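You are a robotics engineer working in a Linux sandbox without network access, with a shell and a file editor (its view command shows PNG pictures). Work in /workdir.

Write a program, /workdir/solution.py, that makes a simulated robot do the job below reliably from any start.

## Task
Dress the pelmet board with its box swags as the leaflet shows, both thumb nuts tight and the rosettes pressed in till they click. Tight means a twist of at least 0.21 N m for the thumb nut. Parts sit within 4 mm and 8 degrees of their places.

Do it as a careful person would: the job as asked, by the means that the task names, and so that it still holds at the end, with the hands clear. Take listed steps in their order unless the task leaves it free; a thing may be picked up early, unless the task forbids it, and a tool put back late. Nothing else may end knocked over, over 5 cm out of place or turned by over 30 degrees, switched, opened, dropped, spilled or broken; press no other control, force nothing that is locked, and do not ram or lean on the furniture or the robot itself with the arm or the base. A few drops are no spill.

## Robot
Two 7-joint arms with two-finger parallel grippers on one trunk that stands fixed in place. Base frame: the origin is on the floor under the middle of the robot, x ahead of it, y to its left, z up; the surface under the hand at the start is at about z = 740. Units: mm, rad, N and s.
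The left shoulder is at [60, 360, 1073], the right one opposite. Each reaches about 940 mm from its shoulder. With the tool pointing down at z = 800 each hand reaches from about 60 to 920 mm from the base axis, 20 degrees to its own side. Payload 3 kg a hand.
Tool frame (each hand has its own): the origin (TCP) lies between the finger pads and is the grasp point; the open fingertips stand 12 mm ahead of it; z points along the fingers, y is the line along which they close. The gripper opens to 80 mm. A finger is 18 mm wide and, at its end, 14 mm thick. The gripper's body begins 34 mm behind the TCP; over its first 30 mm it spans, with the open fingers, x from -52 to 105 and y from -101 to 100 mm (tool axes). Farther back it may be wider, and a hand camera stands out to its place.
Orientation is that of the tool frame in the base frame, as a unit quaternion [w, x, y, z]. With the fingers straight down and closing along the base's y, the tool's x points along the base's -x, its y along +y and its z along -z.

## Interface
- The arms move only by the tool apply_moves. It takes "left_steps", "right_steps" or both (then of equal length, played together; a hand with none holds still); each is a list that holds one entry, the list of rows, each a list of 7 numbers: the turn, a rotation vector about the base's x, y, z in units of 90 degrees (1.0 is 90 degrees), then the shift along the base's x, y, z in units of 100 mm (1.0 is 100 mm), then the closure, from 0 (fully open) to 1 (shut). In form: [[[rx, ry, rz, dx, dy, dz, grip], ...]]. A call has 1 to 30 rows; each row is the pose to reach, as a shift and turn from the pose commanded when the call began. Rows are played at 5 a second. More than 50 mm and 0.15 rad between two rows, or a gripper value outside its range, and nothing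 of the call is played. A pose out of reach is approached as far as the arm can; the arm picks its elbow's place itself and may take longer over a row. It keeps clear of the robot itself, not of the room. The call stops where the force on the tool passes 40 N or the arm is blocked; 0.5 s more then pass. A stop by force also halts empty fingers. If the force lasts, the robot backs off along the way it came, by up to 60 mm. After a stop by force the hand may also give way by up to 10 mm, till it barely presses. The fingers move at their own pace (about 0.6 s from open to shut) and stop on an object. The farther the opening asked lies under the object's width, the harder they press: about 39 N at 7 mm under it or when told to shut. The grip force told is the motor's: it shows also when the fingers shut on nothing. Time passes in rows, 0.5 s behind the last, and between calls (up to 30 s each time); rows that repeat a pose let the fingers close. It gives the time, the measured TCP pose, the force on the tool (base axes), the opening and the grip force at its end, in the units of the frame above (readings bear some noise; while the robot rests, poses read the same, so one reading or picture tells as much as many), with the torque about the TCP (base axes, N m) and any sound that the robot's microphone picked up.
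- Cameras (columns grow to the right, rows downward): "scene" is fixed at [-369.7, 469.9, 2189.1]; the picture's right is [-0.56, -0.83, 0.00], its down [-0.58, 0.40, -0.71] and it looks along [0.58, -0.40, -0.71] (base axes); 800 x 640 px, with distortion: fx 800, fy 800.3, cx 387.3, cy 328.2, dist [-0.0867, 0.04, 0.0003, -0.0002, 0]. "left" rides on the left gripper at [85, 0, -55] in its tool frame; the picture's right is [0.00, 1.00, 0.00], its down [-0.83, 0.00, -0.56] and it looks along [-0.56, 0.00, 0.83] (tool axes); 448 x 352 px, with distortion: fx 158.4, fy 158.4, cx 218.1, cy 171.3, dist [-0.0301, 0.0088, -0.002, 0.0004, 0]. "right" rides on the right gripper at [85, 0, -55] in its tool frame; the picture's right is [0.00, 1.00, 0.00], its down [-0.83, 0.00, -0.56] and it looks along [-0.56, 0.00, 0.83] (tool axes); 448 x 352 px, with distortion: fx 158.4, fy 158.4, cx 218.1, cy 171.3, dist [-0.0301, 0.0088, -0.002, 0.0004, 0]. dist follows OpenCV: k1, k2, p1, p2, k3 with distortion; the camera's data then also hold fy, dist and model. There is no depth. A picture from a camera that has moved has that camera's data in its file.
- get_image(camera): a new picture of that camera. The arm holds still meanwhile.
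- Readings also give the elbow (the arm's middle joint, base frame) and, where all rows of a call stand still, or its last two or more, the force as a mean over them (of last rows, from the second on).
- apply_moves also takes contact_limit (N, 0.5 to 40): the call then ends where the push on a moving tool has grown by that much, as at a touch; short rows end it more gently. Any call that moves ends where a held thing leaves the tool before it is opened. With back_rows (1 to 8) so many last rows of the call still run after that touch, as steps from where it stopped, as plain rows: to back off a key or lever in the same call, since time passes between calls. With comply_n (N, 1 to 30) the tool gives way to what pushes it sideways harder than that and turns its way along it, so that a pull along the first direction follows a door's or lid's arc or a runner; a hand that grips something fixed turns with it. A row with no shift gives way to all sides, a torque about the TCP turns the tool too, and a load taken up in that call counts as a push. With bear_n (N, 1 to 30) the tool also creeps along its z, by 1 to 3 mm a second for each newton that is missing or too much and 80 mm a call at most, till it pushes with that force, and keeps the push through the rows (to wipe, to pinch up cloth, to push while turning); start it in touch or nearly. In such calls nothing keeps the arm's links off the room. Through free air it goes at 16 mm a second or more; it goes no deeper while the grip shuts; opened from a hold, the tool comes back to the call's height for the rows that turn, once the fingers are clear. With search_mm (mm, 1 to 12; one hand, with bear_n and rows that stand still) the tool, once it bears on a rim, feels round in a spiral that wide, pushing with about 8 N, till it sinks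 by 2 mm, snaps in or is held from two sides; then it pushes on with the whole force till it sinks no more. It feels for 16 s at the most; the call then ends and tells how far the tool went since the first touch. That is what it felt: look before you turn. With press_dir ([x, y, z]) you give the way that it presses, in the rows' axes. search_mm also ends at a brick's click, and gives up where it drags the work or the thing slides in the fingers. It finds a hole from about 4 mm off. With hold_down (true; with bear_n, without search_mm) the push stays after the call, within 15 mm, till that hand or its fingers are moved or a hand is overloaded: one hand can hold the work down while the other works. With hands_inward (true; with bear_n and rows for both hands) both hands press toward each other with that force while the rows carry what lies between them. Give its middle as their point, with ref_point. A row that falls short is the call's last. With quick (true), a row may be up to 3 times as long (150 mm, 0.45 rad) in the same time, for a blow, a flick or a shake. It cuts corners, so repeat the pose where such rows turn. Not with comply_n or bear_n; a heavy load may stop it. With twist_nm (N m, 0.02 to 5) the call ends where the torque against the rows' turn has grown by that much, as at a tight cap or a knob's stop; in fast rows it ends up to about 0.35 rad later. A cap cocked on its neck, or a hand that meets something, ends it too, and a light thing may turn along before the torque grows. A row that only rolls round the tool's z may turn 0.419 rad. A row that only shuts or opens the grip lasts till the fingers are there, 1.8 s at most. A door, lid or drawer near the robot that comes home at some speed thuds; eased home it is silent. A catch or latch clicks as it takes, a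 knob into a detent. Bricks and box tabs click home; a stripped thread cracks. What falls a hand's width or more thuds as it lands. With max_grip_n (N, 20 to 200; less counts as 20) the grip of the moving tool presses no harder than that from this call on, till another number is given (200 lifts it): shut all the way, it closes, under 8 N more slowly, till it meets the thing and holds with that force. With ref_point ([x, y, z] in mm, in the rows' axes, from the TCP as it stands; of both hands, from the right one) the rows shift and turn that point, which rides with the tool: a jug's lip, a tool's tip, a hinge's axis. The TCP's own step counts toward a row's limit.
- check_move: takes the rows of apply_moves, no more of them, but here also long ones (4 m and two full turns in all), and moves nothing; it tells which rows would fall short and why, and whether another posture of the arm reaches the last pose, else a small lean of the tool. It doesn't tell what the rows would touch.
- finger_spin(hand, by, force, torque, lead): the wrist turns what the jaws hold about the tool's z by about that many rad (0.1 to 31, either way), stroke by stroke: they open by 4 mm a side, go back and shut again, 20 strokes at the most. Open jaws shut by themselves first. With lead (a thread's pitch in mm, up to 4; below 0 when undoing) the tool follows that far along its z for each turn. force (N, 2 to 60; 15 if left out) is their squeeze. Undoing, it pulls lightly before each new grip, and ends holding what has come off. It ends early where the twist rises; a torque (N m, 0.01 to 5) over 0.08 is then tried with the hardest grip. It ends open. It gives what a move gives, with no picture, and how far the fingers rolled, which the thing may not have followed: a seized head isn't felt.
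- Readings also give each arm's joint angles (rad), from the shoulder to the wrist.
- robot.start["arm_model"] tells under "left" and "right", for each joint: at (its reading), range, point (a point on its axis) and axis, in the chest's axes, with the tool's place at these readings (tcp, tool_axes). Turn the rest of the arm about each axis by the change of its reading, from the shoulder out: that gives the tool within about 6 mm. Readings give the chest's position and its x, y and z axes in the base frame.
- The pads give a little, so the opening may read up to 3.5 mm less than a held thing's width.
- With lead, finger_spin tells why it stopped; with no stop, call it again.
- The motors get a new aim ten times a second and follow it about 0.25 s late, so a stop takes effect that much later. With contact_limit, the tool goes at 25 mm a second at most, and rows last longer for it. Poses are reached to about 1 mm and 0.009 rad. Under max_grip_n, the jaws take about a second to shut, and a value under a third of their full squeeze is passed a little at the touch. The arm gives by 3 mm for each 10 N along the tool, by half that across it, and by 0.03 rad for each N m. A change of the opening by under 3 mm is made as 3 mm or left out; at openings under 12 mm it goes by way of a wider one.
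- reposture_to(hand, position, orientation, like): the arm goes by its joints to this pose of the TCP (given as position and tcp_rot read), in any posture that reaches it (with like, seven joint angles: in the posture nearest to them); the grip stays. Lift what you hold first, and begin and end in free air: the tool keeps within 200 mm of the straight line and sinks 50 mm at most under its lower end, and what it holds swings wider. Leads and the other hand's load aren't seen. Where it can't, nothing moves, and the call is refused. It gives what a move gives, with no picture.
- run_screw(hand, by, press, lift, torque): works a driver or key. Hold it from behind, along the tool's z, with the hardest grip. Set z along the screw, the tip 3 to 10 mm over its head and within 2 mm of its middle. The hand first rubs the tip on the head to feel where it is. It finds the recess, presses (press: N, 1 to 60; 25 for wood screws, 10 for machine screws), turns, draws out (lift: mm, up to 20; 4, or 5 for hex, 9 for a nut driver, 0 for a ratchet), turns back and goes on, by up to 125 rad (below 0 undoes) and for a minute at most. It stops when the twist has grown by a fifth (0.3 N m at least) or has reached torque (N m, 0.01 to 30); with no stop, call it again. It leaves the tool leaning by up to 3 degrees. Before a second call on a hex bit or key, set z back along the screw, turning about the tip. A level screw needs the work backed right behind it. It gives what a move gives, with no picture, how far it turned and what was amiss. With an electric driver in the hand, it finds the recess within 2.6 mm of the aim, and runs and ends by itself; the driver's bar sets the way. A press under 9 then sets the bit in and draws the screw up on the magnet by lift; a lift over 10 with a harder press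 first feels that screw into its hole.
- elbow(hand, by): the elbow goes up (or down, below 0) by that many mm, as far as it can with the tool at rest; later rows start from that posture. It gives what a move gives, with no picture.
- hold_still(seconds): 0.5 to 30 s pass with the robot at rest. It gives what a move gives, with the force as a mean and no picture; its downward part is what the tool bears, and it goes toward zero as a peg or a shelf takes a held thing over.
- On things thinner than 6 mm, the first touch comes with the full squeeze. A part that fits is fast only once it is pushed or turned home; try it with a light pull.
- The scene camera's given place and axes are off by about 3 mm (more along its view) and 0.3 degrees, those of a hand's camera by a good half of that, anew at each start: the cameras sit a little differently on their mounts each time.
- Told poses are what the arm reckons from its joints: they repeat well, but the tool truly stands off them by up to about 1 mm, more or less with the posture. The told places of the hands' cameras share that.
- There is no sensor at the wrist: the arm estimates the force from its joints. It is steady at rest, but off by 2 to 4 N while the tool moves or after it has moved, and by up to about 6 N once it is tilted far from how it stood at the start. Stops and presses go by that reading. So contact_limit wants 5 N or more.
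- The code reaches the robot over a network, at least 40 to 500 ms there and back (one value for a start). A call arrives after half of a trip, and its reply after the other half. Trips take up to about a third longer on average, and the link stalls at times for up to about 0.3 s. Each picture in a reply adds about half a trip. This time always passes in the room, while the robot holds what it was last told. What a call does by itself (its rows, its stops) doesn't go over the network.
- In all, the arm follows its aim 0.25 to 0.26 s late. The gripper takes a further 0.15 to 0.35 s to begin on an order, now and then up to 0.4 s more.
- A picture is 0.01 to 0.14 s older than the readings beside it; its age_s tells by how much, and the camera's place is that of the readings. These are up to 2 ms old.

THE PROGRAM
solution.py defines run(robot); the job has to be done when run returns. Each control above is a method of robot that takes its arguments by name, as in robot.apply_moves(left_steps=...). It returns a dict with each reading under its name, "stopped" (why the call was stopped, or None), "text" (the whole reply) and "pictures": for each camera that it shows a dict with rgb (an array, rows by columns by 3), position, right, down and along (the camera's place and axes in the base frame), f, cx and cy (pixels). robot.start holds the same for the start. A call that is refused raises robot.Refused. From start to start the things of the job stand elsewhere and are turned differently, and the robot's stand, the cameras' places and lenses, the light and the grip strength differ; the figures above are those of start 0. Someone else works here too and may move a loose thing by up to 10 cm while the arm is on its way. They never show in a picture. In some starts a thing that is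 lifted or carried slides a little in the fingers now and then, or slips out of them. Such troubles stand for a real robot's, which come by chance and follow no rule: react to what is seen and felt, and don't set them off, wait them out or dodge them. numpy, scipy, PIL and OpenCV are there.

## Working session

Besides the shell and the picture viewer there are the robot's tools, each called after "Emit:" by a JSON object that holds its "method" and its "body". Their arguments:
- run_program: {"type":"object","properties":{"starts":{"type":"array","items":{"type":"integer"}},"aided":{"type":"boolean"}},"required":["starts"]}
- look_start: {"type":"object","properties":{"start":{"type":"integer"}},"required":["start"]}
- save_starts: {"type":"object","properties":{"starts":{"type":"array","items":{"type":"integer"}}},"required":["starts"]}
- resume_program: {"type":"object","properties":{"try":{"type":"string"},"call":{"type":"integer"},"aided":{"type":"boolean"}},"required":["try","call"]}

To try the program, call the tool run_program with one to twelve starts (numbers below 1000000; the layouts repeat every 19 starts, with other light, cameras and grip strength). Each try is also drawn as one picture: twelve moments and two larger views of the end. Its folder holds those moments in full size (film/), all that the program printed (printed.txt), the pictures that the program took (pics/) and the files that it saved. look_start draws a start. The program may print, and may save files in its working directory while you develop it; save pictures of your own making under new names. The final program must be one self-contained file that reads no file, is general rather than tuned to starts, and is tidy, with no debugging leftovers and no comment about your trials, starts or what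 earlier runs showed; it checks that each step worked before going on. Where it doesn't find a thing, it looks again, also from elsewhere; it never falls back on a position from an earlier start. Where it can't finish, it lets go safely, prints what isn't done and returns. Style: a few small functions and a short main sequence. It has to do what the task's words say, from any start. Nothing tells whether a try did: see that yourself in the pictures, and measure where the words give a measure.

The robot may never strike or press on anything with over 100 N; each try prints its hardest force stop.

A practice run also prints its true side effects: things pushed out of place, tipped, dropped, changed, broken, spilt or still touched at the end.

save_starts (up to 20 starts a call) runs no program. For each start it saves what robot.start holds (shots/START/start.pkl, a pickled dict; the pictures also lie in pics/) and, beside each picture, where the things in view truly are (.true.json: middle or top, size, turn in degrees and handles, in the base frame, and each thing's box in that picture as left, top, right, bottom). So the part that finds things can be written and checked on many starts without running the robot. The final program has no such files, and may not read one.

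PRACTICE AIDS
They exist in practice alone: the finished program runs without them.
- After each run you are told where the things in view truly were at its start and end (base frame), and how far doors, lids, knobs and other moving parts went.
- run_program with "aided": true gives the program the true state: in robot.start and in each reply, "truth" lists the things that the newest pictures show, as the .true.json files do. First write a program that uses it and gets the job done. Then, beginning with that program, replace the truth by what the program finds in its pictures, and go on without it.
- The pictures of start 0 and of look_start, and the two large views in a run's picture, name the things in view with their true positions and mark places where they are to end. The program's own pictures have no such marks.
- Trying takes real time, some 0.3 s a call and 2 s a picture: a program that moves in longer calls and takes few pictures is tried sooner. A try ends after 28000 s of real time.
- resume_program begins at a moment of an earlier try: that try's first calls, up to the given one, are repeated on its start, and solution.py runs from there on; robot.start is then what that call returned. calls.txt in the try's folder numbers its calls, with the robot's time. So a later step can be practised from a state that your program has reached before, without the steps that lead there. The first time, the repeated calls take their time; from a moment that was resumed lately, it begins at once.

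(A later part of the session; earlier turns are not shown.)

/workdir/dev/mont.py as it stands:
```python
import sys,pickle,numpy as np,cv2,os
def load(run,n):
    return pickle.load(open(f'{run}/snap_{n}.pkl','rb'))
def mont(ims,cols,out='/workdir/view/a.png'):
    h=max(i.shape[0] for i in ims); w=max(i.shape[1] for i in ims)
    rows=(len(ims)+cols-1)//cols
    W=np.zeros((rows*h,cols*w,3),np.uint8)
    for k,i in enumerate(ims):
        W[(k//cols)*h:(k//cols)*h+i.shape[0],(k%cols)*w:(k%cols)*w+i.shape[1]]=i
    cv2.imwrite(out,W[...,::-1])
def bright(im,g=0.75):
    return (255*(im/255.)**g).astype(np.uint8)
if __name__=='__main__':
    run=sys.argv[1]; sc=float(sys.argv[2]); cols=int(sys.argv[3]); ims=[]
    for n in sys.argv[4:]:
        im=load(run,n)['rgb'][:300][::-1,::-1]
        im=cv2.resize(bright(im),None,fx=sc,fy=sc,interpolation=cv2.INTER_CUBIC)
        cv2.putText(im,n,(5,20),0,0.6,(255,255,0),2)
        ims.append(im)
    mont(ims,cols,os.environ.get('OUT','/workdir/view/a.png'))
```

```bash
cd /workdir && cat src/p4.py
```

```text
# ---------------------------------------------------------------- the bench

TRIES = 4
FRONT_X = -125        # the strip is gripped with its holes this far before the pegs
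NUT_ROW_X = -195      # nuts that lie in its way wait this far before the pegs
THREAD_LEAD, THREAD_RUN = 1.25, 7.3
NUT_GRIP = pose(z=2.3) @ DOWN
TIGHT = 0.4           # N m
SLIDES = (0, 0, 0), (0, 0, 6), (0, 0, -6), (5, 0, 0), (-5, 0, 0), (0, 5, 0), (0, 0, 12), (0, 0, -12)
TABLE_LOOKOUTS = (-130, 0), (-130, 110), (-130, -110), (-60, 0)


def rack_lookouts(*sides):
    return [(x, side * y) for x, y in ((-60, 400), (-130, 330), (-40, 520)) for side in sides]


class Bench:
    """Both arms, the board's pose and the search for parts."""

    def __init__(self, robot):
        self.sounds = []
        self.arms = [Arm(robot, name, self.sounds) for name in ('right', 'left')]
        self.board = None

    def local(self, T):
        return (inv(self.board) @ T)[:3, 3]

    def clicked(self):
        return any('snap' in sound for sound in self.sounds)

    def choose(self, grips, *places):
        """The first of the nearer arm's grips that reaches all places easily. The other arm makes way."""
        def effort(pair):
            arm, grip = pair
            return (max(EASY_REACH, *(arm.stretch(T @ grip) for T in places)),
                    max(norm(T[:3, 3] - arm.shoulder) for T in places))

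        arm, grip = min(grips, key=effort)
        for other in self.arms:
            if other is not arm:
                other.park()
        return arm, grip

    def look_from(self, place):
        arm, _ = self.choose([(arm, DOWN) for arm in self.arms], place)
        arm.open()
        arm.travel(place @ DOWN)
        return arm.look()

    def first_views(self):
        yield from [arm.view() for arm in self.arms]
        for yaw in (0, -45, 45, -90, 90):
            yield self.look_from(pose(yaw=yaw) @ pose(520, 0, SAFE_Z + 140))

    def find_board(self):
        """Finds the long red strip from afar, then the row of pegs behind it."""
        level = pose(z=LEDGE_Z + STRIP.rest)
        for view in self.first_views():
            strip = search(view, STRIP.shape[:1], level, (-200, 900), (-900, 900), np.arange(-90, 90, 3), cell=5)[0]
            if strip.shares[0] < 0.7:
                continue
            near = raised(strip.pose, LEDGE_Z - strip.pose[2, 3])
            if near[:2, 0] @ near[:2, 3] < 0:
                near = near @ pose(-26, yaw=180)
            for x in (30, -30):
                view = self.look_from(near @ pose(x, 0, 130))
                pegs = search(view, peg_shape(PEG_YS), near, (-40, 260), (-160, 160), np.arange(-30, 31))[0]
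                if pegs.shares.mean() > 0.7:
                    self.board = pegs.pose
                    return
        raise Trouble('the board is not to be seen')

    def find(self, kind, lookouts, count=1):
        """Poses of the stored parts of a kind; looks from one place after another till it sees enough."""
        for x, y in lookouts:
            view = self.look_from(self.board @ pose(x, y, 150 if abs(y) > 250 else 110))
            area = ((-260, -25), (y - 300, y + 300)) if abs(y) < 250 else ((-300, 150), np.sign(y) * np.r_[250, 700])
            yaws = [0] if kind is NUT else np.arange(-40, 41, 2 if kind is STRIP else 5)
            fits = search(view, kind.shape, raised(self.board, kind.rest), *area, yaws)
            found = [part.pose for part in fits if is_a(kind, view, part)]
            if len(found) >= count:
                return found[:count]
        raise Trouble(f'no {kind.name} is to be seen')


def is_a(kind, view, part):
    """Whether a fit is good, and better than one of the part that looks much the same."""
    if kind is TAIL or kind is BELL:
        rival = fit(view, (BELL if kind is TAIL else TAIL).shape, part.pose, LYING)
        if rival.shares[0] > part.shares[0]:
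            return False
    return part.shares[0] > 0.5 and (kind is STRIP or part.shares[1:].mean() > 0.55)


def home_in(arm, kind, part, stand):
    """Looks at a part from close by (stand: the tool's pose in its frame) till it is seen to lie still."""
    arm.travel(part @ stand)
    for _ in range(TRIES):
        view = arm.look()
        close = fit(view, kind.shape, part, LYING)
        if not is_a(kind, view, close):
            break
        if distance(close.pose, part) < 4:
            return close.pose
        part = close.pose
        arm.creep(part @ stand)
    raise Trouble(f'the {kind.name} is not where it was')


def check_placed(arm, kind, seat):
    """Rises from a part that it has let go, and sees whether that sits in its place."""
    arm.move(raised(arm.tool, 45), stride=15)
    placed = fit(arm.look(), kind.shape, seat, SEATED)
    if placed.shares[:3].mean() < 0.45 or distance(placed.pose, seat) > 3:
        raise Trouble(f'the {kind.name} does not sit in its place')


class Load:
    """A part in the fingers. If it is still held when the with block ends, it is put back."""

    def __init__(self, arm, kind, part, grip, way_out=(0, 0, 0)):
        self.arm, self.kind, self.shapes = arm, kind, [kind.shape]
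        self.origin, self.way_out, self.held = part, part @ pose(*way_out), inv(grip)
        self.width = np.ptp(carry(self.held, kind.shape[0].points)[:, 1])
        self.holding = False

    def __enter__(self):
        arm, grasp = self.arm, self.goal(self.origin)
        arm.open(self.width + 16)
        if self.kind is ROSETTE:
            arm.creep(raised(grasp, 6))
            arm.sink(12, force=5)
            self.shapes.append(rosette_shape(0.6))
        else:
            arm.creep(grasp)
        self.held[::2, 3] = (inv(arm.tool) @ self.origin)[::2, 3]
        arm.open(0)
        if not self.in_fingers():
            self.release()
            raise Trouble(f'the fingers missed the {self.kind.name}')
        self.holding = True
        arm.shift((0, 0, 18), rows=4)
        arm.move(raised(self.goal(self.way_out), 25), stride=20)
        return self

    def __exit__(self, *_):
        if self.holding and self.in_fingers():
            self.arm.travel(raised(self.goal(self.way_out), 25))
            self.set_down(self.origin)

    def in_fingers(self):
        return max(self.width - 8, 4) < self.arm.opening < self.width + 2

    def goal(self, place):
        """The tool's pose that brings the part to a place."""
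        return place @ inv(self.held)

    def release(self):
        self.holding = False
        self.arm.open(self.width + 9)

    def set_down(self, place):
        self.arm.move(raised(self.goal(place), 16), stride=10, contact_limit=10)
        self.arm.sink(20)
        self.release()
        self.arm.move(raised(self.arm.tool, 30), stride=15)

    def measure(self, view):
        """Sees how the part lies in the fingers now. A hint of a slide is trusted less than the grip."""
        tool, fits = self.arm.tool, []
        shapes = [[o._replace(points=carry(self.held, o.points)) for o in shape] for shape in self.shapes]
        for x, z, pitch in SLIDES if self.in_fingers() else ():
            fits += [(fit(view, shape, tool @ pose(x, 0, z, pitch=pitch), HELD), shape) for shape in shapes]
            best, shape = max(fits, key=lambda pair: pair[0].shares.sum())
            if best.shares[0] > 0.4 and best.shares[0] + best.shares[1:].max() > 1.3:
                if norm(carry(best.pose, shape[0].points) - carry(tool, shape[0].points), axis=1).max() < 2.5:
                    best = fit(view, shape, tool, FIRM)
                self.held = inv(tool) @ best.pose @ self.held
                return
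        raise Trouble(f'the {self.kind.name} is no longer as it was gripped')

    def height_over(self, seat, span):
        """Of the higher one of two points a span to either side of the origin."""
        return carry(inv(seat) @ self.arm.tool @ self.held, box([0], (-span, span)))[:, 2].max()

    def put_on(self, seat, locate, stand_off, engage, span=0):
        """Measures part and seat from a stand-off and lowers the part, which engages that far over its seat."""
        arm = self.arm
        arm.travel(self.goal(seat @ pose(*stand_off)))
        for _ in range(TRIES):
            view = arm.look()
            self.measure(view)
            seat = locate(view)
            arm.move(raised(self.goal(seat), engage + 8), stride=10, contact_limit=10)
            arm.move(raised(self.goal(seat), engage + 3), stride=3)
            arm.settle(raised(self.goal(seat), engage + 3), 4 + 1.5 * span)
            if self.lower(seat, engage, span):
                return seat
            arm.move(raised(self.goal(seat), engage + 12), stride=5)
            arm.move(self.goal(seat @ pose(*stand_off)), stride=15)
        raise Trouble(f'the {self.kind.name} does not go on')

    def lower(self, seat, engage, span):
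        """Lowers the part, feeling round for the way where it rests on a rim. Returns whether it went on."""
        def reached(level):
            if span:
                self.measure(self.arm.look())
            return self.height_over(seat, span) < max(level, 0) + 3.5

        for level in (engage - 7, -3) if self.kind is STRIP else (-3,):
            self.arm.sink(self.height_over(seat, 0) - level, force=11)
            if self.kind is not STRIP and self.height_over(seat, 0) > 3.5:
                self.arm.bear(8, search_mm=3)
            if not reached(level):
                return False
        return True


# ---------------------------------------------------------------- the steps

def plate_grips(bench, kind):
    """Across the plate's depth, beside the stud that stands behind a swag; or leaning, for a long reach."""
    middle = kind.shape[0].points[:, 0].mean()
    aside = 24 if kind is SWAG else 0
    grips = [(arm, pose(middle, aside * arm.side, 5, yaw=-90 * arm.side) @ DOWN) for arm in bench.arms]
    if kind is BELL:
        grips += [(arm, pose(middle + 4, 0, 6, yaw=180, pitch=-25) @ DOWN) for arm in bench.arms]
    return grips


def hang(bench, kind, y, lookouts):
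    """Takes a swag, tail or bell off its rack and hangs it on the two pegs around y."""
    def locate(view):
        pegs = fit(view, peg_shape([peg for peg in PEG_YS if abs(peg - y) < 40]), bench.board, FIXED)
        return (pegs.pose if pegs.shares.max() > 0.6 else bench.board) @ pose(0, y, PLATE_SEAT)

    part, = bench.find(kind, lookouts)
    seat = bench.board @ pose(0, y, PLATE_SEAT)
    arm, grip = bench.choose(plate_grips(bench, kind), part, seat)
    part = home_in(arm, kind, part, raised(grip, 45))
    with Load(arm, kind, part, grip, way_out=(-6 if kind is SWAG else -55, 0, 0)) as load:
        seat = load.put_on(seat, locate, stand_off=(-42, 0, 26), engage=11, span=18)
        load.release()
    check_placed(arm, kind, seat)


def grip_nut(bench, nut, *places):
    """Comes close to a nut, and picks the grip whose fingers find bare table beside it."""
    def clutter(yaw):
        prints = box(np.arange(-12, 13, 3), np.r_[-40:-20:3, 22:42:3], [-5])
        return np.mean(view.tint(carry(nut @ pose(yaw=yaw), prints)[None], 'brown') ** 3) + abs(yaw) / 2000

    arm, grip = bench.choose([(arm, NUT_GRIP) for arm in bench.arms], nut, *places)
    nut = home_in(arm, NUT, nut, raised(grip, 45))
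    view = arm.view()
    nut = bench.board @ pose(*bench.local(nut), yaw=min(range(-45, 46, 15), key=clutter))
    arm.move(nut @ raised(grip, 45))
    return Load(arm, NUT, nut, grip)


def clear_nuts(bench, strip_y):
    """Moves the nuts out of the way of the strip, and of the hand that draws and grips it."""
    for _ in range(TRIES):
        nuts = bench.find(NUT, TABLE_LOOKOUTS, 2)
        spots = [bench.local(nut) for nut in nuts]
        blocking = [i for i, (x, y, _) in enumerate(spots) if x > NUT_ROW_X + 12 or abs(y - strip_y) < 100]
        if not blocking:
            return
        here, other = spots[blocking[0]], spots[1 - blocking[0]]
        free = [np.array([NUT_ROW_X, strip_y + y, NUT.rest]) for y in (125, -125, 190, -190)]
        spot = min(free, key=lambda spot: norm(spot - here) + 1000 * (norm(spot - other) < 60))
        place = bench.board @ pose(*spot)
        with grip_nut(bench, nuts[blocking[0]], place) as load:
            load.arm.move(raised(load.goal(place), 25), stride=25)
            load.set_down(place)
    raise Trouble('the nuts stay in the way of the strip')


def draw_forward(bench, strip):
    """Hooks the open fingers behind the strip and draws it along its battens."""
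    arm, hook = bench.choose([(arm, pose(13, 0, 9.4, pitch=-35) @ DOWN) for arm in bench.arms], strip)
    arm.open()
    strip = home_in(arm, STRIP, strip, pose(-60, 0, 110) @ hook)
    arm.move(strip @ pose(-25, 0, 20) @ hook, stride=20)
    arm.creep(strip @ pose(3, 0, 12) @ hook)
    arm.creep(strip @ pose(9) @ hook)
    end = bench.board @ pose(FRONT_X, bench.local(strip)[1], STRIP.rest)
    try:
        arm.move(end @ pose(4) @ hook, stride=4, contact_limit=20)
    finally:
        arm.move(arm.tool @ inv(hook) @ pose(3, 0, 20) @ hook, stride=10)
        arm.move(end @ pose(-10, 0, 50) @ hook)


def free_strip(bench):
    """Brings the strip so far from the board that the hand can grip it under the hung parts."""
    for _ in range(TRIES):
        strip, = bench.find(STRIP, TABLE_LOOKOUTS)
        clear_nuts(bench, bench.local(strip)[1])
        if bench.local(strip)[0] < FRONT_X + 3 and abs(heading(inv(bench.board) @ strip)) < 2.5:
            return strip
        draw_forward(bench, strip)
    raise Trouble('the strip does not come forward')


def strip_grip(bench):
    """Across the strip, off its middle so that the hand passes beside the bell."""
    grips = [(arm, pose(-13, 60 * arm.side, 3.4, yaw=-90 * arm.side) @ DOWN) for arm in bench.arms]
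    return bench.choose(grips, bench.board @ pose(STUD_X, 0, STRIP_SEAT))


def survey(bench):
    """Finds the board, and measures it as the hand that will lay the strip on its studs sees it."""
    bench.find_board()
    arm, grip = strip_grip(bench)
    arm.travel(bench.board @ pose(-10, 0, 70) @ grip)
    pegs = fit(arm.look(), peg_shape(PEG_YS), bench.board, FIXED[:5] + (0.5,))
    if np.sum(pegs.shares > 0.7) < 4:
        raise Trouble('the pegs are not to be seen')
    bench.board = pegs.pose


def lay_strip(bench):
    strip = free_strip(bench)
    seat = bench.board @ pose(STUD_X, 0, STRIP_SEAT)
    arm, grip = strip_grip(bench)
    strip = home_in(arm, STRIP, strip, pose(-12, 0, 40) @ grip)
    with Load(arm, STRIP, strip, grip, way_out=(-15, 0, 0)) as load:
        load.put_on(seat, lambda view: seat, stand_off=(-20, 0, 42), engage=26, span=STUD_Y)
        load.release()
    check_placed(arm, STRIP, seat)


def see_strip(bench, view):
    """The pose of the strip on its studs."""
    strip = fit(view, strip_shape(stud=13.5), bench.board @ pose(STUD_X, 0, STRIP_SEAT), FIXED[:5] + (0.3,))
    if strip.shares[0] < 0.4:
        raise Trouble('the strip is not to be seen on the board')
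    return strip.pose


def set_nut(bench, side):
    """Slips a nut over the plain end of a stud."""
    start = pose(0, side * STUD_Y, NUT_SEAT + THREAD_RUN)
    seat = bench.board @ pose(STUD_X, 0, STRIP_SEAT) @ start
    nut, = bench.find(NUT, TABLE_LOOKOUTS)
    with grip_nut(bench, nut, seat) as load:
        seat = load.put_on(seat, lambda view: see_strip(bench, view) @ start, stand_off=(0, 0, 28), engage=6)
        load.release()
    check_placed(load.arm, NUT, seat)


def tighten(bench, side):
    """Spins the nut down its stud, stroke by stroke, till the wrist feels it tight."""
    seat = bench.board @ pose(STUD_X, side * STUD_Y, STRIP_SEAT + NUT_SEAT)
    arm, grip = bench.choose([(arm, NUT_GRIP) for arm in bench.arms], seat)
    arm.open(46)
    arm.travel(raised(seat @ grip, 50))
    view = arm.look()
    nut = max((fit(view, NUT.shape, raised(seat, height), SEATED) for height in (0, THREAD_RUN)),
              key=lambda found: found.shares.mean())
    if not is_a(NUT, view, nut):
        raise Trouble('the thumb nut is not on its stud')
    axis = bench.board @ pose(*bench.local(nut.pose)) @ grip
    arm.creep(axis)
    for _ in range(6):
        stopped = arm.call('finger_spin', hand=arm.name, by=31, lead=THREAD_LEAD, torque=TIGHT, force=15)
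        arm.closure = 1 - arm.opening / 80
        if stopped:
            break
        arm.move(raised(axis, arm.tool[2, 3] - axis[2, 3]))
    check_placed(arm, NUT, seat)
    if 'torque' not in str(stopped):
        raise Trouble('the thumb nut does not get tight')


def set_rosette(bench, side):
    """Takes a rosette by its arm and sets its peg into a square hole of the strip."""
    socket = pose(SOCKET_X, side * SOCKET_Y, ROSETTE_SEAT)
    seat = bench.board @ pose(STUD_X, 0, STRIP_SEAT) @ socket
    part, = bench.find(ROSETTE, rack_lookouts(-1, 1))
    grips = [(arm, pose(1.8, 0, -2.8, pitch=lean) @ pose(z=12) @ DOWN) for lean in (0, -6) for arm in bench.arms]
    arm, grip = bench.choose(grips, part, seat)
    part = home_in(arm, ROSETTE, part, raised(grip, 50))
    with Load(arm, ROSETTE, part, grip) as load:
        bench.sounds.clear()
        seat = load.put_on(seat, lambda view: see_strip(bench, view) @ socket, stand_off=(-10, -30 * side, 40), engage=10)
        load.release()
    check_placed(arm, ROSETTE, seat)


def press_rosette(bench, side):
    """Presses on the rosette's arm with the shut fingertips, ever harder, till it clicks."""
    if bench.clicked():
        return
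    seat = bench.board @ pose(STUD_X + SOCKET_X, side * SOCKET_Y, STRIP_SEAT + ROSETTE_SEAT)
    arm, tips = bench.choose([(arm, pose(z=12) @ DOWN) for arm in bench.arms], seat)
    arm.travel(raised(seat @ tips, 30))
    arm.open(0)
    arm.creep(raised(seat @ tips, 7))
    arm.sink(10, force=5)
    for force in (12, 18, 27):
        if not bench.clicked():
            arm.bear(force)
    check_placed(arm, ROSETTE, seat)
    if not bench.clicked():
        raise Trouble('the rosette does not click in')


def attempt(step, bench, *arguments):
    """Does a step, and begins it anew where it goes wrong."""
    for tries_left in reversed(range(TRIES)):
        try:
            return step(bench, *arguments)
        except Trouble as trouble:
            print(f'{trouble}; {tries_left} more tries')
            if not tries_left:
                raise


STEPS = [('finding the board', survey),
         ('drawing the strip forward', free_strip),
         ('the left swag', hang, SWAG, SWAG_Y, rack_lookouts(1) + rack_lookouts(-1)),
         ('the right swag', hang, SWAG, -SWAG_Y, rack_lookouts(-1) + rack_lookouts(1)),
         ('the bell', hang, BELL, 0, rack_lookouts(1, -1)),
         ('the left tail', hang, TAIL, TAIL_Y, rack_lookouts(1)),
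         ('the right tail', hang, TAIL, -TAIL_Y, rack_lookouts(-1)),
         ('the cover strip', lay_strip),
         ('the right thumb nut', set_nut, -1),
         ('tightening it', tighten, -1),
         ('the left thumb nut', set_nut, 1),
         ('tightening it', tighten, 1),
         ('the left rosette', set_rosette, 1),
         ('pressing it in', press_rosette, 1),
         ('the right rosette', set_rosette, -1),
         ('pressing it in', press_rosette, -1)]


def run(robot):
    bench = Bench(robot)
    for number, (_, step, *arguments) in enumerate(STEPS):
        try:
            attempt(step, bench, *arguments)
        except (Trouble, robot.Refused) as trouble:
            print(f'Gave up: {trouble}. Not done:', ', '.join(name for name, *_ in STEPS[number:]))
            break
    for arm in bench.arms:
        arm.park()
```

```bash
cd /workdir && cat src/p1.py src/p1b.py src/p2.py src/p2b.py
```

```text
"""Dresses the pelmet board: swags, bell, tails, cover strip, thumb nuts, rosettes.

Poses are 4x4 matrices in the base frame (mm, degrees). In the frame of the board and of each
part, x points to the back, y along the board and z up.
"""
from collections import namedtuple

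import cv2
import numpy as np
from numpy.linalg import inv, norm
from scipy.spatial.transform import Rotation


# ---------------------------------------------------------------- geometry

def pose(x=0.0, y=0.0, z=0.0, yaw=0.0, pitch=0.0):
    """A shift, then a pitch about y, then a yaw about the pitched z."""
    T = np.eye(4)
    T[:3, :3] = Rotation.from_euler('YZ', [pitch, yaw], degrees=True).as_matrix()
    T[:3, 3] = x, y, z
    return T


def twist(step):
    """The pose for a shift (mm) and a rotation vector (degrees)."""
    T = pose(*step[:3])
    T[:3, :3] = Rotation.from_rotvec(step[3:], degrees=True).as_matrix()
    return T


def carry(T, points):
    return np.asarray(points, float) @ T[:3, :3].T + T[:3, 3]


def gap(start, goal):
    """The shift and the turn (degrees) from one pose to another, in base axes."""
    turn = Rotation.from_matrix(goal[:3, :3] @ start[:3, :3].T).as_rotvec(degrees=True)
    return goal[:3, 3] - start[:3, 3], turn


def distance(start, goal):
    return norm(goal[:3, 3] - start[:3, 3])


def raised(T, height):
    return pose(z=height) @ T


def heading(T):
    return np.degrees(np.arctan2(T[1, 0], T[0, 0]))


def box(xs, ys, zs=(0,)):
    return np.array([(x, y, z) for x in xs for y in ys for z in zs], float)


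def ring(x, y, z, radius):
    a = np.linspace(0, 2 * np.pi, 20, endpoint=False)
    return np.c_[x + radius * np.cos(a), y + radius * np.sin(a), np.full_like(a, z)]


# ---------------------------------------------------------------- shapes

Outline = namedtuple('Outline', 'points colour sign')    # convex; sign -1 for a hole
Kind = namedtuple('Kind', 'name shape rest')             # rest: height of its origin where it is stored


def plate_shape(length, depth, pitch):
    """The plate that a swag, tail or bell hangs by; the origin is on top, between the holes."""
    plate = box((11.2 - depth, 11.2), (-length / 2, length / 2), (0, -11.2))
    return [Outline(plate, 'red', 1)] + [Outline(ring(0, side * pitch / 2, 0, 4.3), 'lit red', -1) for side in SIDES]


def peg_shape(ys):
    levels = (0, 3.8), (7.3, 3.8), (9.5, 2.6)
    return [Outline(np.vstack([ring(0, y, z, r) for z, r in levels]), 'brown', 1) for y in ys]


def strip_shape(stud=0):
    """The origin is on top, between the round holes; studs may stand out of these."""
    bores = [np.vstack([ring(0, side * STUD_Y, 0, 4.6), ring(0, side * STUD_Y, stud, 3.7)]) for side in SIDES]
    sockets = [box((-4.2, 4.2), (-4.2, 4.2)) + (SOCKET_X, side * SOCKET_Y, 0) for side in SIDES]
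    return [Outline(box((-39, 13), (-236.3, 236.3)), 'red', 1)] + [Outline(hole, 'red', -1) for hole in bores + sockets]


def rosette_shape(squash=1.0):
    """Arm, disc and button; the origin is on the arm, over its peg. A grip may squash it along y."""
    def upright(*rings):
        return np.vstack([ring(0, -8.2, x, r)[:, [2, 0, 1]] for x, r in rings]) * (1, squash, 1)
    return [Outline(box((-45, 7.4), (-6.9 * squash, 6.9 * squash)), 'gilt', 1),
            Outline(upright((-46.6, 20.5), (-51.6, 20.5)), 'gold', 1),
            Outline(upright((-55.4, 6.4), (-57.7, 3.8)), 'red', 1)]


# The board's frame has its origin on the ledge, in the middle of the row of pegs.
SIDES = 1, -1
LEDGE_Z = 924.6                      # above the floor
PEG_YS = [side * y for y in (18, 82, 146, 184, 220) for side in SIDES]
SWAG_Y, TAIL_Y = 114, 202
STUD_X, STUD_Y = 27.3, 110
SOCKET_X, SOCKET_Y = -24.8, 202.2    # the square holes, in the strip's frame
PLATE_SEAT, STRIP_SEAT = 11, 22.3    # heights of their tops over the ledge
NUT_SEAT, ROSETTE_SEAT = 15, 4       # heights of their tops over the strip

SWAG = Kind('swag', plate_shape(104.4, 34, 64), -44.3)
TAIL = Kind('tail', plate_shape(64.4, 50, 36), -8.3)
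BELL = Kind('bell', plate_shape(58, 48.4, 36), -8.3)
STRIP = Kind('cover strip', strip_shape(), -164)
NUT = Kind('thumb nut', [Outline(np.vstack([ring(0, 0, 0, 14.7), ring(0, 0, -9, 14.7)]), 'gold', 1),
                         Outline(ring(0, 0, 0, 3.8), 'lit gold', -1)], -171)
ROSETTE = Kind('rosette', rosette_shape(), -102.3)

PAD_RIM = np.array([(6.2, 51, 12.5), (6.0, 40.2, 12.2), (2.4, 37, 7.0), (-0.5, 37, 2.9),
                    (-6.2, 39.6, -5.4), (-6.3, 47.9, -5.6), (-1.0, 55.6, 2.1)])
OPEN_PADS = [Outline(PAD_RIM * (1, side, 1), 'dark', 1) for side in SIDES]    # in the tool's frame


# ---------------------------------------------------------------- vision

# Mixes of red, green and blue that bring a colour out, and the range of tint that tells it from the rest.
COLOURS = {'red': (1, -1.3, 0), 'lit red': (1, -0.9, 0), 'gold': (0, 1, -1.3), 'lit gold': (0, 1, -0.8),
           'gilt': (-0.8, 1.6, -0.8), 'brown': (1, 0, -1.6), 'dark': (-0.3, -0.4, -0.3)}
TINTS = {'red': (0.05, 0.25), 'gold': (0, 0.12), 'gilt': (0.01, 0.06), 'brown': (-0.15, 0.1)}
LAST_ROW = 288    # the gripper's body hides the rows below

# How far a guess may be off: x, y, z in mm, then about x, y, z in degrees.
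LYING = 4, 4, 1, 0.05, 0.05, 3
FIXED = 2, 2, 1, 0.05, 0.05, 0.1
SHIFTED = 3, 3, 3, 0.01, 0.01, 0.01
SEATED = 1, 1, 3, 0.5, 0.5, 1
HELD = 2, 0.4, 1, 0.5, 2, 0.7
FIRM = 0.05, 0.2, 0.05, 0.2, 0.05, 0.5

Fit = namedtuple('Fit', 'pose shares')


def camera_pose(picture):
    T = pose(*picture['position'])
    T[:3, :3] = Rotation.from_matrix(np.transpose([picture['right'], picture['down'], picture['along']])).as_matrix()
    return T


class View:
    """A picture of a hand camera, balanced on the white body of the gripper."""

    def __init__(self, picture, eye_shift=(0, 0, 0)):
        self.to_camera = inv(pose(*eye_shift) @ camera_pose(picture))
        self.focal = np.array([picture['f'], picture['fy']])
        self.centre = np.array([picture['cx'], picture['cy']])
        self.dist = picture['dist']
        rgb = np.asarray(picture['rgb'], np.float32)
        white = rgb[310:345, 100:350].mean((0, 1))
        self.rgb = cv2.GaussianBlur(rgb / white * white.mean() / np.median(rgb[:LAST_ROW]), (0, 0), 0.6)

    def project(self, points):
        c = carry(self.to_camera, points)
        x, y = np.moveaxis(c[..., :2] / np.maximum(c[..., 2:], 1), -1, 0).clip(-2, 2)
        k1, k2, p1, p2, k3 = self.dist
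        r = x * x + y * y
        bend = 1 + r * (k1 + r * (k2 + r * k3))
        return np.stack([x * bend + 2 * p1 * x * y + p2 * (r + 2 * x * x),
                         y * bend + 2 * p2 * x * y + p1 * (r + 2 * y * y)], -1) * self.focal + self.centre

    def inside(self, pixels):
        return ((pixels > 2) & (pixels < (self.rgb.shape[1] - 3, LAST_ROW))).all(-1)

    def sample(self, pixels):
        return cv2.remap(self.rgb, pixels.astype(np.float32), None, cv2.INTER_LINEAR)

    def tint(self, points, colour):
        """How much a grid of points shows a colour, from 0 to 1, whatever the brightness."""
        pixels = self.project(points)
        rgb = self.sample(pixels)
        return np.interp(rgb @ COLOURS[colour] / (rgb.sum(-1) + 0.1), TINTS[colour], (0, 1)) * self.inside(pixels)


def silhouette(view, outline, T):
    """Points along the outline's rim as the view sees it, with their outward normals in the picture."""
    pixels = view.project(carry(T, outline.points))
    hull = cv2.convexHull(pixels.astype(np.float32), returnPoints=False)[:, 0]
    rim = []
    for a, b in zip(hull, np.roll(hull, -1)):
        count = int(np.clip(norm(pixels[b] - pixels[a]) / 4, 1, 40))
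        share = (np.arange(count)[:, None] + 0.5) / count
        start, way = outline.points[a], outline.points[b] - outline.points[a]
        rim.append(np.c_[start + share * way, np.tile(way / (norm(way) + 1e-9), (count, 1))])
    points, ways = np.hsplit(np.vstack(rim), 2)
    along = view.project(carry(T, points + ways / 10)) - view.project(carry(T, points))
    normals = along[:, ::-1] * (1, -1) / (norm(along, axis=1)[:, None] + 1e-9)
    return points, normals


def edges(view, outline, T, span):
    """Rim points, normals, and offset and contrast of the best colour edge within span pixels of each."""
    points, normals = silhouette(view, outline, T)
    pixels = view.project(carry(T, points))
    offsets = np.arange(-span - 1, span + 1.1, 0.25)
    profile = view.sample(pixels[:, None] + normals[:, None] * offsets[:, None]) @ COLOURS[outline.colour]
    drop, offsets = outline.sign * (profile[:, :-8] - profile[:, 8:]), offsets[4:-4]
    best = (drop * (1 - 0.3 * (offsets / span) ** 2)).argmax(1)
    contrast = drop[np.arange(len(best)), best] * (best > 0) * (best < len(offsets) - 1)
    crest = np.maximum(drop - 0.7 * contrast[:, None], 0) * (abs(offsets - offsets[best, None]) < 1.6)
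    seen = view.inside(pixels)
    return points[seen], normals[seen], (crest @ offsets / (crest.sum(1) + 1e-9))[seen], contrast[seen]


def fit(view, shape, guess, slack):
    """Fits a shape to the colour edges; slack is how far the guess may be off (mm, degrees, own axes).

    Returns the pose and, for each outline, the share of its rim that lies on an edge.
    """
    step, prior = np.zeros(6), np.diag(1 / np.square(slack))
    for span in (7, 7, 5, 4, 3, 2.5, 2.5, 2.5):
        T = guess @ twist(step)
        nudged = [guess @ twist(step + nudge) for nudge in np.eye(6) / 10]
        matrix, vector, shares = prior.copy(), -prior @ step, []
        for outline in shape:
            points, normals, offset, contrast = edges(view, outline, T, span)
            pixels = view.project(carry(T, points))
            slope = 10 * np.array([((view.project(carry(N, points)) - pixels) * normals).sum(1) for N in nudged])
            weight = np.clip(contrast / 0.04 - 0.5, 0, 1) / (1 + (4 * offset / span) ** 2) ** 2
            matrix += slope * weight @ slope.T
            vector += slope * weight @ offset
            shares.append(np.sum((contrast > 0.03) & (abs(offset) < 1)) / max(len(points), 10))
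        step += np.linalg.solve(matrix, vector)
    return Fit(guess @ twist(step), np.array(shares))


def stencil(shape, yaw, half, cell):
    """A plan of the shape that is positive just inside its rims and negative just outside."""
    plan = np.zeros((2 * half + 1, 2 * half + 1), np.uint8)
    for outline in shape:
        corners = np.int32(16 * (carry(pose(yaw=yaw), outline.points)[:, 1::-1] / cell + half))
        cv2.fillConvexPoly(plan, cv2.convexHull(corners), 255 * (outline.sign > 0), cv2.LINE_AA, 4)
    return np.float32(plan) - cv2.GaussianBlur(np.float32(plan), (0, 0), 2.5)


def search(view, shape, frame, xs, ys, yaws, cell=2.0):
    """Fits of a shape that lies level in an area of the frame's plane, the best first."""
    half = int(max(norm(outline.points[:, :2], axis=1).max() for outline in shape) / cell) + 8
    axes = [np.arange(min(ends) - half * cell, max(ends) + half * cell, cell) for ends in (xs, ys)]
    grid = np.stack(np.meshgrid(*axes, [0.0], indexing='ij'), -1)[:, :, 0]
    tint = np.float32(view.tint(carry(frame, grid), shape[0].colour))
    scores = np.array([cv2.matchTemplate(tint, stencil(shape, yaw, half, cell), cv2.TM_CCORR) for yaw in yaws])
    grid, best, fits = grid[half:-half, half:-half], scores.max(0), []
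    for _ in range(5):
        i, k = np.unravel_index(best.argmax(), best.shape)
        guess = frame @ pose(*grid[i, k], yaw=yaws[scores[:, i, k].argmax()])
        found = fit(view, shape, guess, LYING)
        if all(distance(found.pose, other.pose) > 20 for other in fits):
            fits.append(found)
        best[norm(grid - grid[i, k], axis=-1) < 22] = -np.inf
    return sorted(fits, key=lambda found: -found.shares.mean())
```

```bash
cd /workdir; cat dev/log.py; cat dev/show.py; cat dev/vt.py; ls runs | tail -10
```

```text
# ================= development logging (not part of the final program) =================
import pickle, sys
np.set_printoptions(suppress=True, precision=2, linewidth=200)
_LOG = open('log.txt', 'w', buffering=1)
_print = print
def _log(*a): _print(*a, file=_LOG)
_S = {'n': 0, 'bench': None, 'calls': 0, 'truth': {}}
def _six(T): return np.r_[T[:3, 3], Rotation.from_matrix(T[:3, :3]).as_rotvec(degrees=True)]
def _loc(T):
    b = _S['bench']
    return _six(T if b is None or b.board is None else inv(b.board) @ T)
_call, _view, _fit, _attempt, _binit, _search = Arm.call, Arm.view, fit, attempt, Bench.__init__, search
def _Bench(self, robot):
    _binit(self, robot); _S['bench'] = self; _truth(self.arms[0], robot.start)
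Bench.__init__ = _Bench
def call(self, control, **a):
    r = _call(self, control, **a); _S['calls'] += 1
    l = self.reply; who = sys._getframe(2).f_code.co_name
    if r or l.get('heard') or control == 'finger_spin' or who in ('sink', 'open', 'bear'):
        _log(f"  c{_S['calls']} t{l['clock']:.0f} {self.name[0]} {who}/{control[:6]}", _loc(self.tool @ DOWN), 'F', l[self.name + '_force'], 'o', self.opening, l.get('heard') or '', (r or '').replace('the force on the tool changed by as much as was asked', 'touch').replace('stopped in ', '').split(';')[0][:110], l.get('fingers rolled') or '')
    return r
def _truth(self, l):
    for t in l.get('truth', []):
        old = _S['truth'].setdefault(t['name'], [])
        c = np.r_[t['centre'], t['yaw'], t['tilt']]
        if not any(norm(o[:3] - c[:3]) < 1.5 and abs(o[4] - c[4]) < 1.5 for o in old):
            old.append(c)
            if _S['calls'] > 1: _log('      TRUTH', t['name'], c, 'tool', self.tool[:3, 3])
Arm.call = call
def look(self):
    l = self.robot.get_image(camera=self.name); _S['calls'] += 1
    self.picture = l['pictures'][self.name]; old = self.tool
    self.tool = camera_pose(self.picture) @ self.mount
    if distance(old, self.tool) > 1.2: _log('      drift', _six(inv(old) @ self.tool))
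    self.truth = l.get('truth'); _truth(self, l)
    return self.view()
Arm.look = look
def view(self):
    v = _view(self); _S['n'] += 1; v.n = _S['n']
    pickle.dump(dict(pic=self.picture, tool=self.tool, err=self.eye_error(), hand=self.name, opening=self.opening, board=_S['bench'].board, truth=getattr(self, 'truth', None)), open(f'v{v.n:03d}.pkl', 'wb'))
    return v
Arm.view = view
def fit(view, shape, guess, slack):
    f = _fit(view, shape, guess, slack); who = sys._getframe(1).f_code.co_name
    if who == '<listcomp>': who = 'measure'
    if who == '<genexpr>': who = 'onstud'
    if slack is FIRM: who = 'firm'
    if who not in ('search', 'view', 'is_a', 'firm'):
        _log(f"  c{_S['calls']} v{view.n} {who}", 'at', _loc(f.pose) if who not in ('measure', 'firm') else '', 'moved', _six(inv(guess) @ f.pose), f.shares)
        _S.setdefault('fits', []).append((view.n, who, [tuple(o) for o in shape], guess, slack, f.pose)); pickle.dump(_S['fits'], open('fits.pkl', 'wb'))
    return f
def search(view, shape, *a, **k):
    r = _search(view, shape, *a, **k)
    _log(f"  c{_S['calls']} v{view.n} search", ' | '.join(f'{_loc(f.pose)[[0, 1, 5]].round(1)} {f.shares.round(1)}' for f in r[:3]))
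    return r
def attempt(step, bench, *a):
    _log('==', step.__name__, [getattr(x, 'name', x) for x in a[:2]], 'call', _S['calls'])
    r = _attempt(step, bench, *a)
    if step is survey: _log('   board', _six(bench.board), 'eye', [arm.eye_error() for arm in bench.arms])
    return r
def print(*a): _log('!!', *a); _print(f"c{_S['calls']}", *a)
_measure = Load.measure
def measure(self, view):
    _S.setdefault('held', []).append((view.n, self.kind.name, self.arm.name, self.held.copy(), self.arm.opening)); pickle.dump(_S['held'], open('held.pkl', 'wb'))
    return _measure(self, view)
Load.measure = measure
import sys; sys.path.insert(0,'/workdir/dev')
from vt import *
a=sys.argv[1:]; kw={}
while '=' in a[-1]:
    k,v=a.pop().split('='); kw[k]=eval(v)
show(a[0],[int(x) for x in a[1:]],**kw)
import sys,pickle,glob,numpy as np,cv2
np.set_printoptions(suppress=True,precision=2,linewidth=170)
sys.path.insert(0,'/workdir/dev')
from mont import mont,load,bright
src=''.join(open(f'/workdir/src/{n}.py').read() for n in ('p1','p1b','p2','p2b') if glob.glob(f'/workdir/src/{n}.py'))
exec(src)
def tcp(state,h):
    T=pose(*state[h+'_position']); q=state[h+'_tcp_rot']; T[:3,:3]=Rotation.from_quat([*q[1:],q[0]]).as_matrix(); return T
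def six(T): return np.r_[T[:3,3],Rotation.from_matrix(T[:3,:3]).as_rotvec(degrees=True)]
def overlay(view,items,sc=3,crop=True,pad=25,lab='',chan=None,size=None):
    im=(np.clip(view.rgb/1.7,0,1)**0.8*255).astype(np.uint8)
    if chan is not None:
        c=view.rgb@np.array(COLOURS[chan]); im=np.repeat(np.clip(128+c*200,0,255).astype(np.uint8)[...,None],3,2)
    pts=[]
    for shape,T in items:
        for o in shape:
            p,n,off,c=edges(view,o,T,2.5); px=view.project(carry(T,p)); pts.append(np.c_[px,(c>0.03)&(abs(off)<1)])
    pts=np.vstack(pts) if pts else np.zeros((0,3))
    x0,y0,x1,y1=0,0,448,300
    if crop and len(pts):
        x0,y0=np.maximum(pts[:,:2].min(0)-pad,0).astype(int); x1,y1=np.minimum(pts[:,:2].max(0)+pad,(448,300)).astype(int)
    if size: sc=min(size[0]/(x1-x0),size[1]/(y1-y0))
    im=cv2.resize(im[y0:y1,x0:x1],None,fx=sc,fy=sc,interpolation=cv2.INTER_CUBIC)
    for u,v,ok in pts:
        cv2.circle(im,(int(round(((u-x0+.5)*sc-.5)*16)),int(round(((v-y0+.5)*sc-.5)*16))),18,(0,255,0) if ok else (0,160,255),-1,cv2.LINE_AA,4)
    im=im[::-1,::-1].copy(); cv2.putText(im,lab,(4,14),0,0.45,(255,255,0),1)
    return im
def start(n): return pickle.load(open(f'/workdir/shots/{n}/start.pkl','rb'))

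def rundir(r):
    g=glob.glob(f'/workdir/runs/{r}') or glob.glob(f'/workdir/runs/{r}_*'); return g[0]
def vload(r,n):
    d=pickle.load(open(f'{rundir(r)}/v{n:03d}.pkl','rb')); v=View(d['pic'],-d['tool'][:3,:3]@d['err']); v.tool=d['tool']; v.d=d; v.n=n; return v
def fits_of(r): return [(n,who,[Outline(*o) for o in sh],g,sl,p) for n,who,sh,g,sl,p in pickle.load(open(f'{rundir(r)}/fits.pkl','rb'))]
def grid(ims,cols,name):
    h=max(i.shape[0] for i in ims); w=max(i.shape[1] for i in ims); rows=(len(ims)+cols-1)//cols
    out=np.zeros((rows*h,cols*w,3),np.uint8)
    for k,i in enumerate(ims): out[k//cols*h:k//cols*h+i.shape[0],k%cols*w:k%cols*w+i.shape[1]]=i
    cv2.imwrite(f'/workdir/view/{name}.png',out[...,::-1])
def show(r,ns,name='a',cols=2,size=(700,480),crop=True,chan=None,first=True):
    F=fits_of(r); ims=[]
    for n in ns:
        v=vload(r,n); items=[];seen=set()
        for m,who,sh,g,sl,p in F:
            if m==n and not (first and who in seen): items.append((sh,p)); seen.add(who)
        ims.append(overlay(v,items,crop=crop and bool(items),lab=f'{r} v{n}',size=size,chan=chan))
    grid(ims,cols,name)
036_start7
036_start8
037_start10
037_start11
037_start12
037_start13
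037_start14
037_start15
037_start16
037_start9
```

```bash
cd /workdir && ls runs/037_start12 | head -20; cat runs/037_start12/printed.txt | head -20; grep -n "lay_strip" runs/037_start12/log.txt | head
```

```text
calls.txt
film
film.png
fits.pkl
held.pkl
log.txt
pics
printed.txt
solution.py
v001.pkl
v002.pkl
v003.pkl
v004.pkl
v005.pkl
v006.pkl
v007.pkl
v008.pkl
v009.pkl
v010.pkl
v011.pkl
c226 the cover strip is no longer as it was gripped; 3 more tries
c253 the cover strip is no longer as it was gripped; 2 more tries
c280 the cover strip is no longer as it was gripped; 1 more tries
c307 the cover strip is no longer as it was gripped; 0 more tries
c307 Gave up: the cover strip is no longer as it was gripped. Not done: the cover strip, the right thumb nut, tightening it, the left thumb nut, tightening it, the left rosette, pressing it in, the right rosette, pressing it in
91:== lay_strip [] call 183
```

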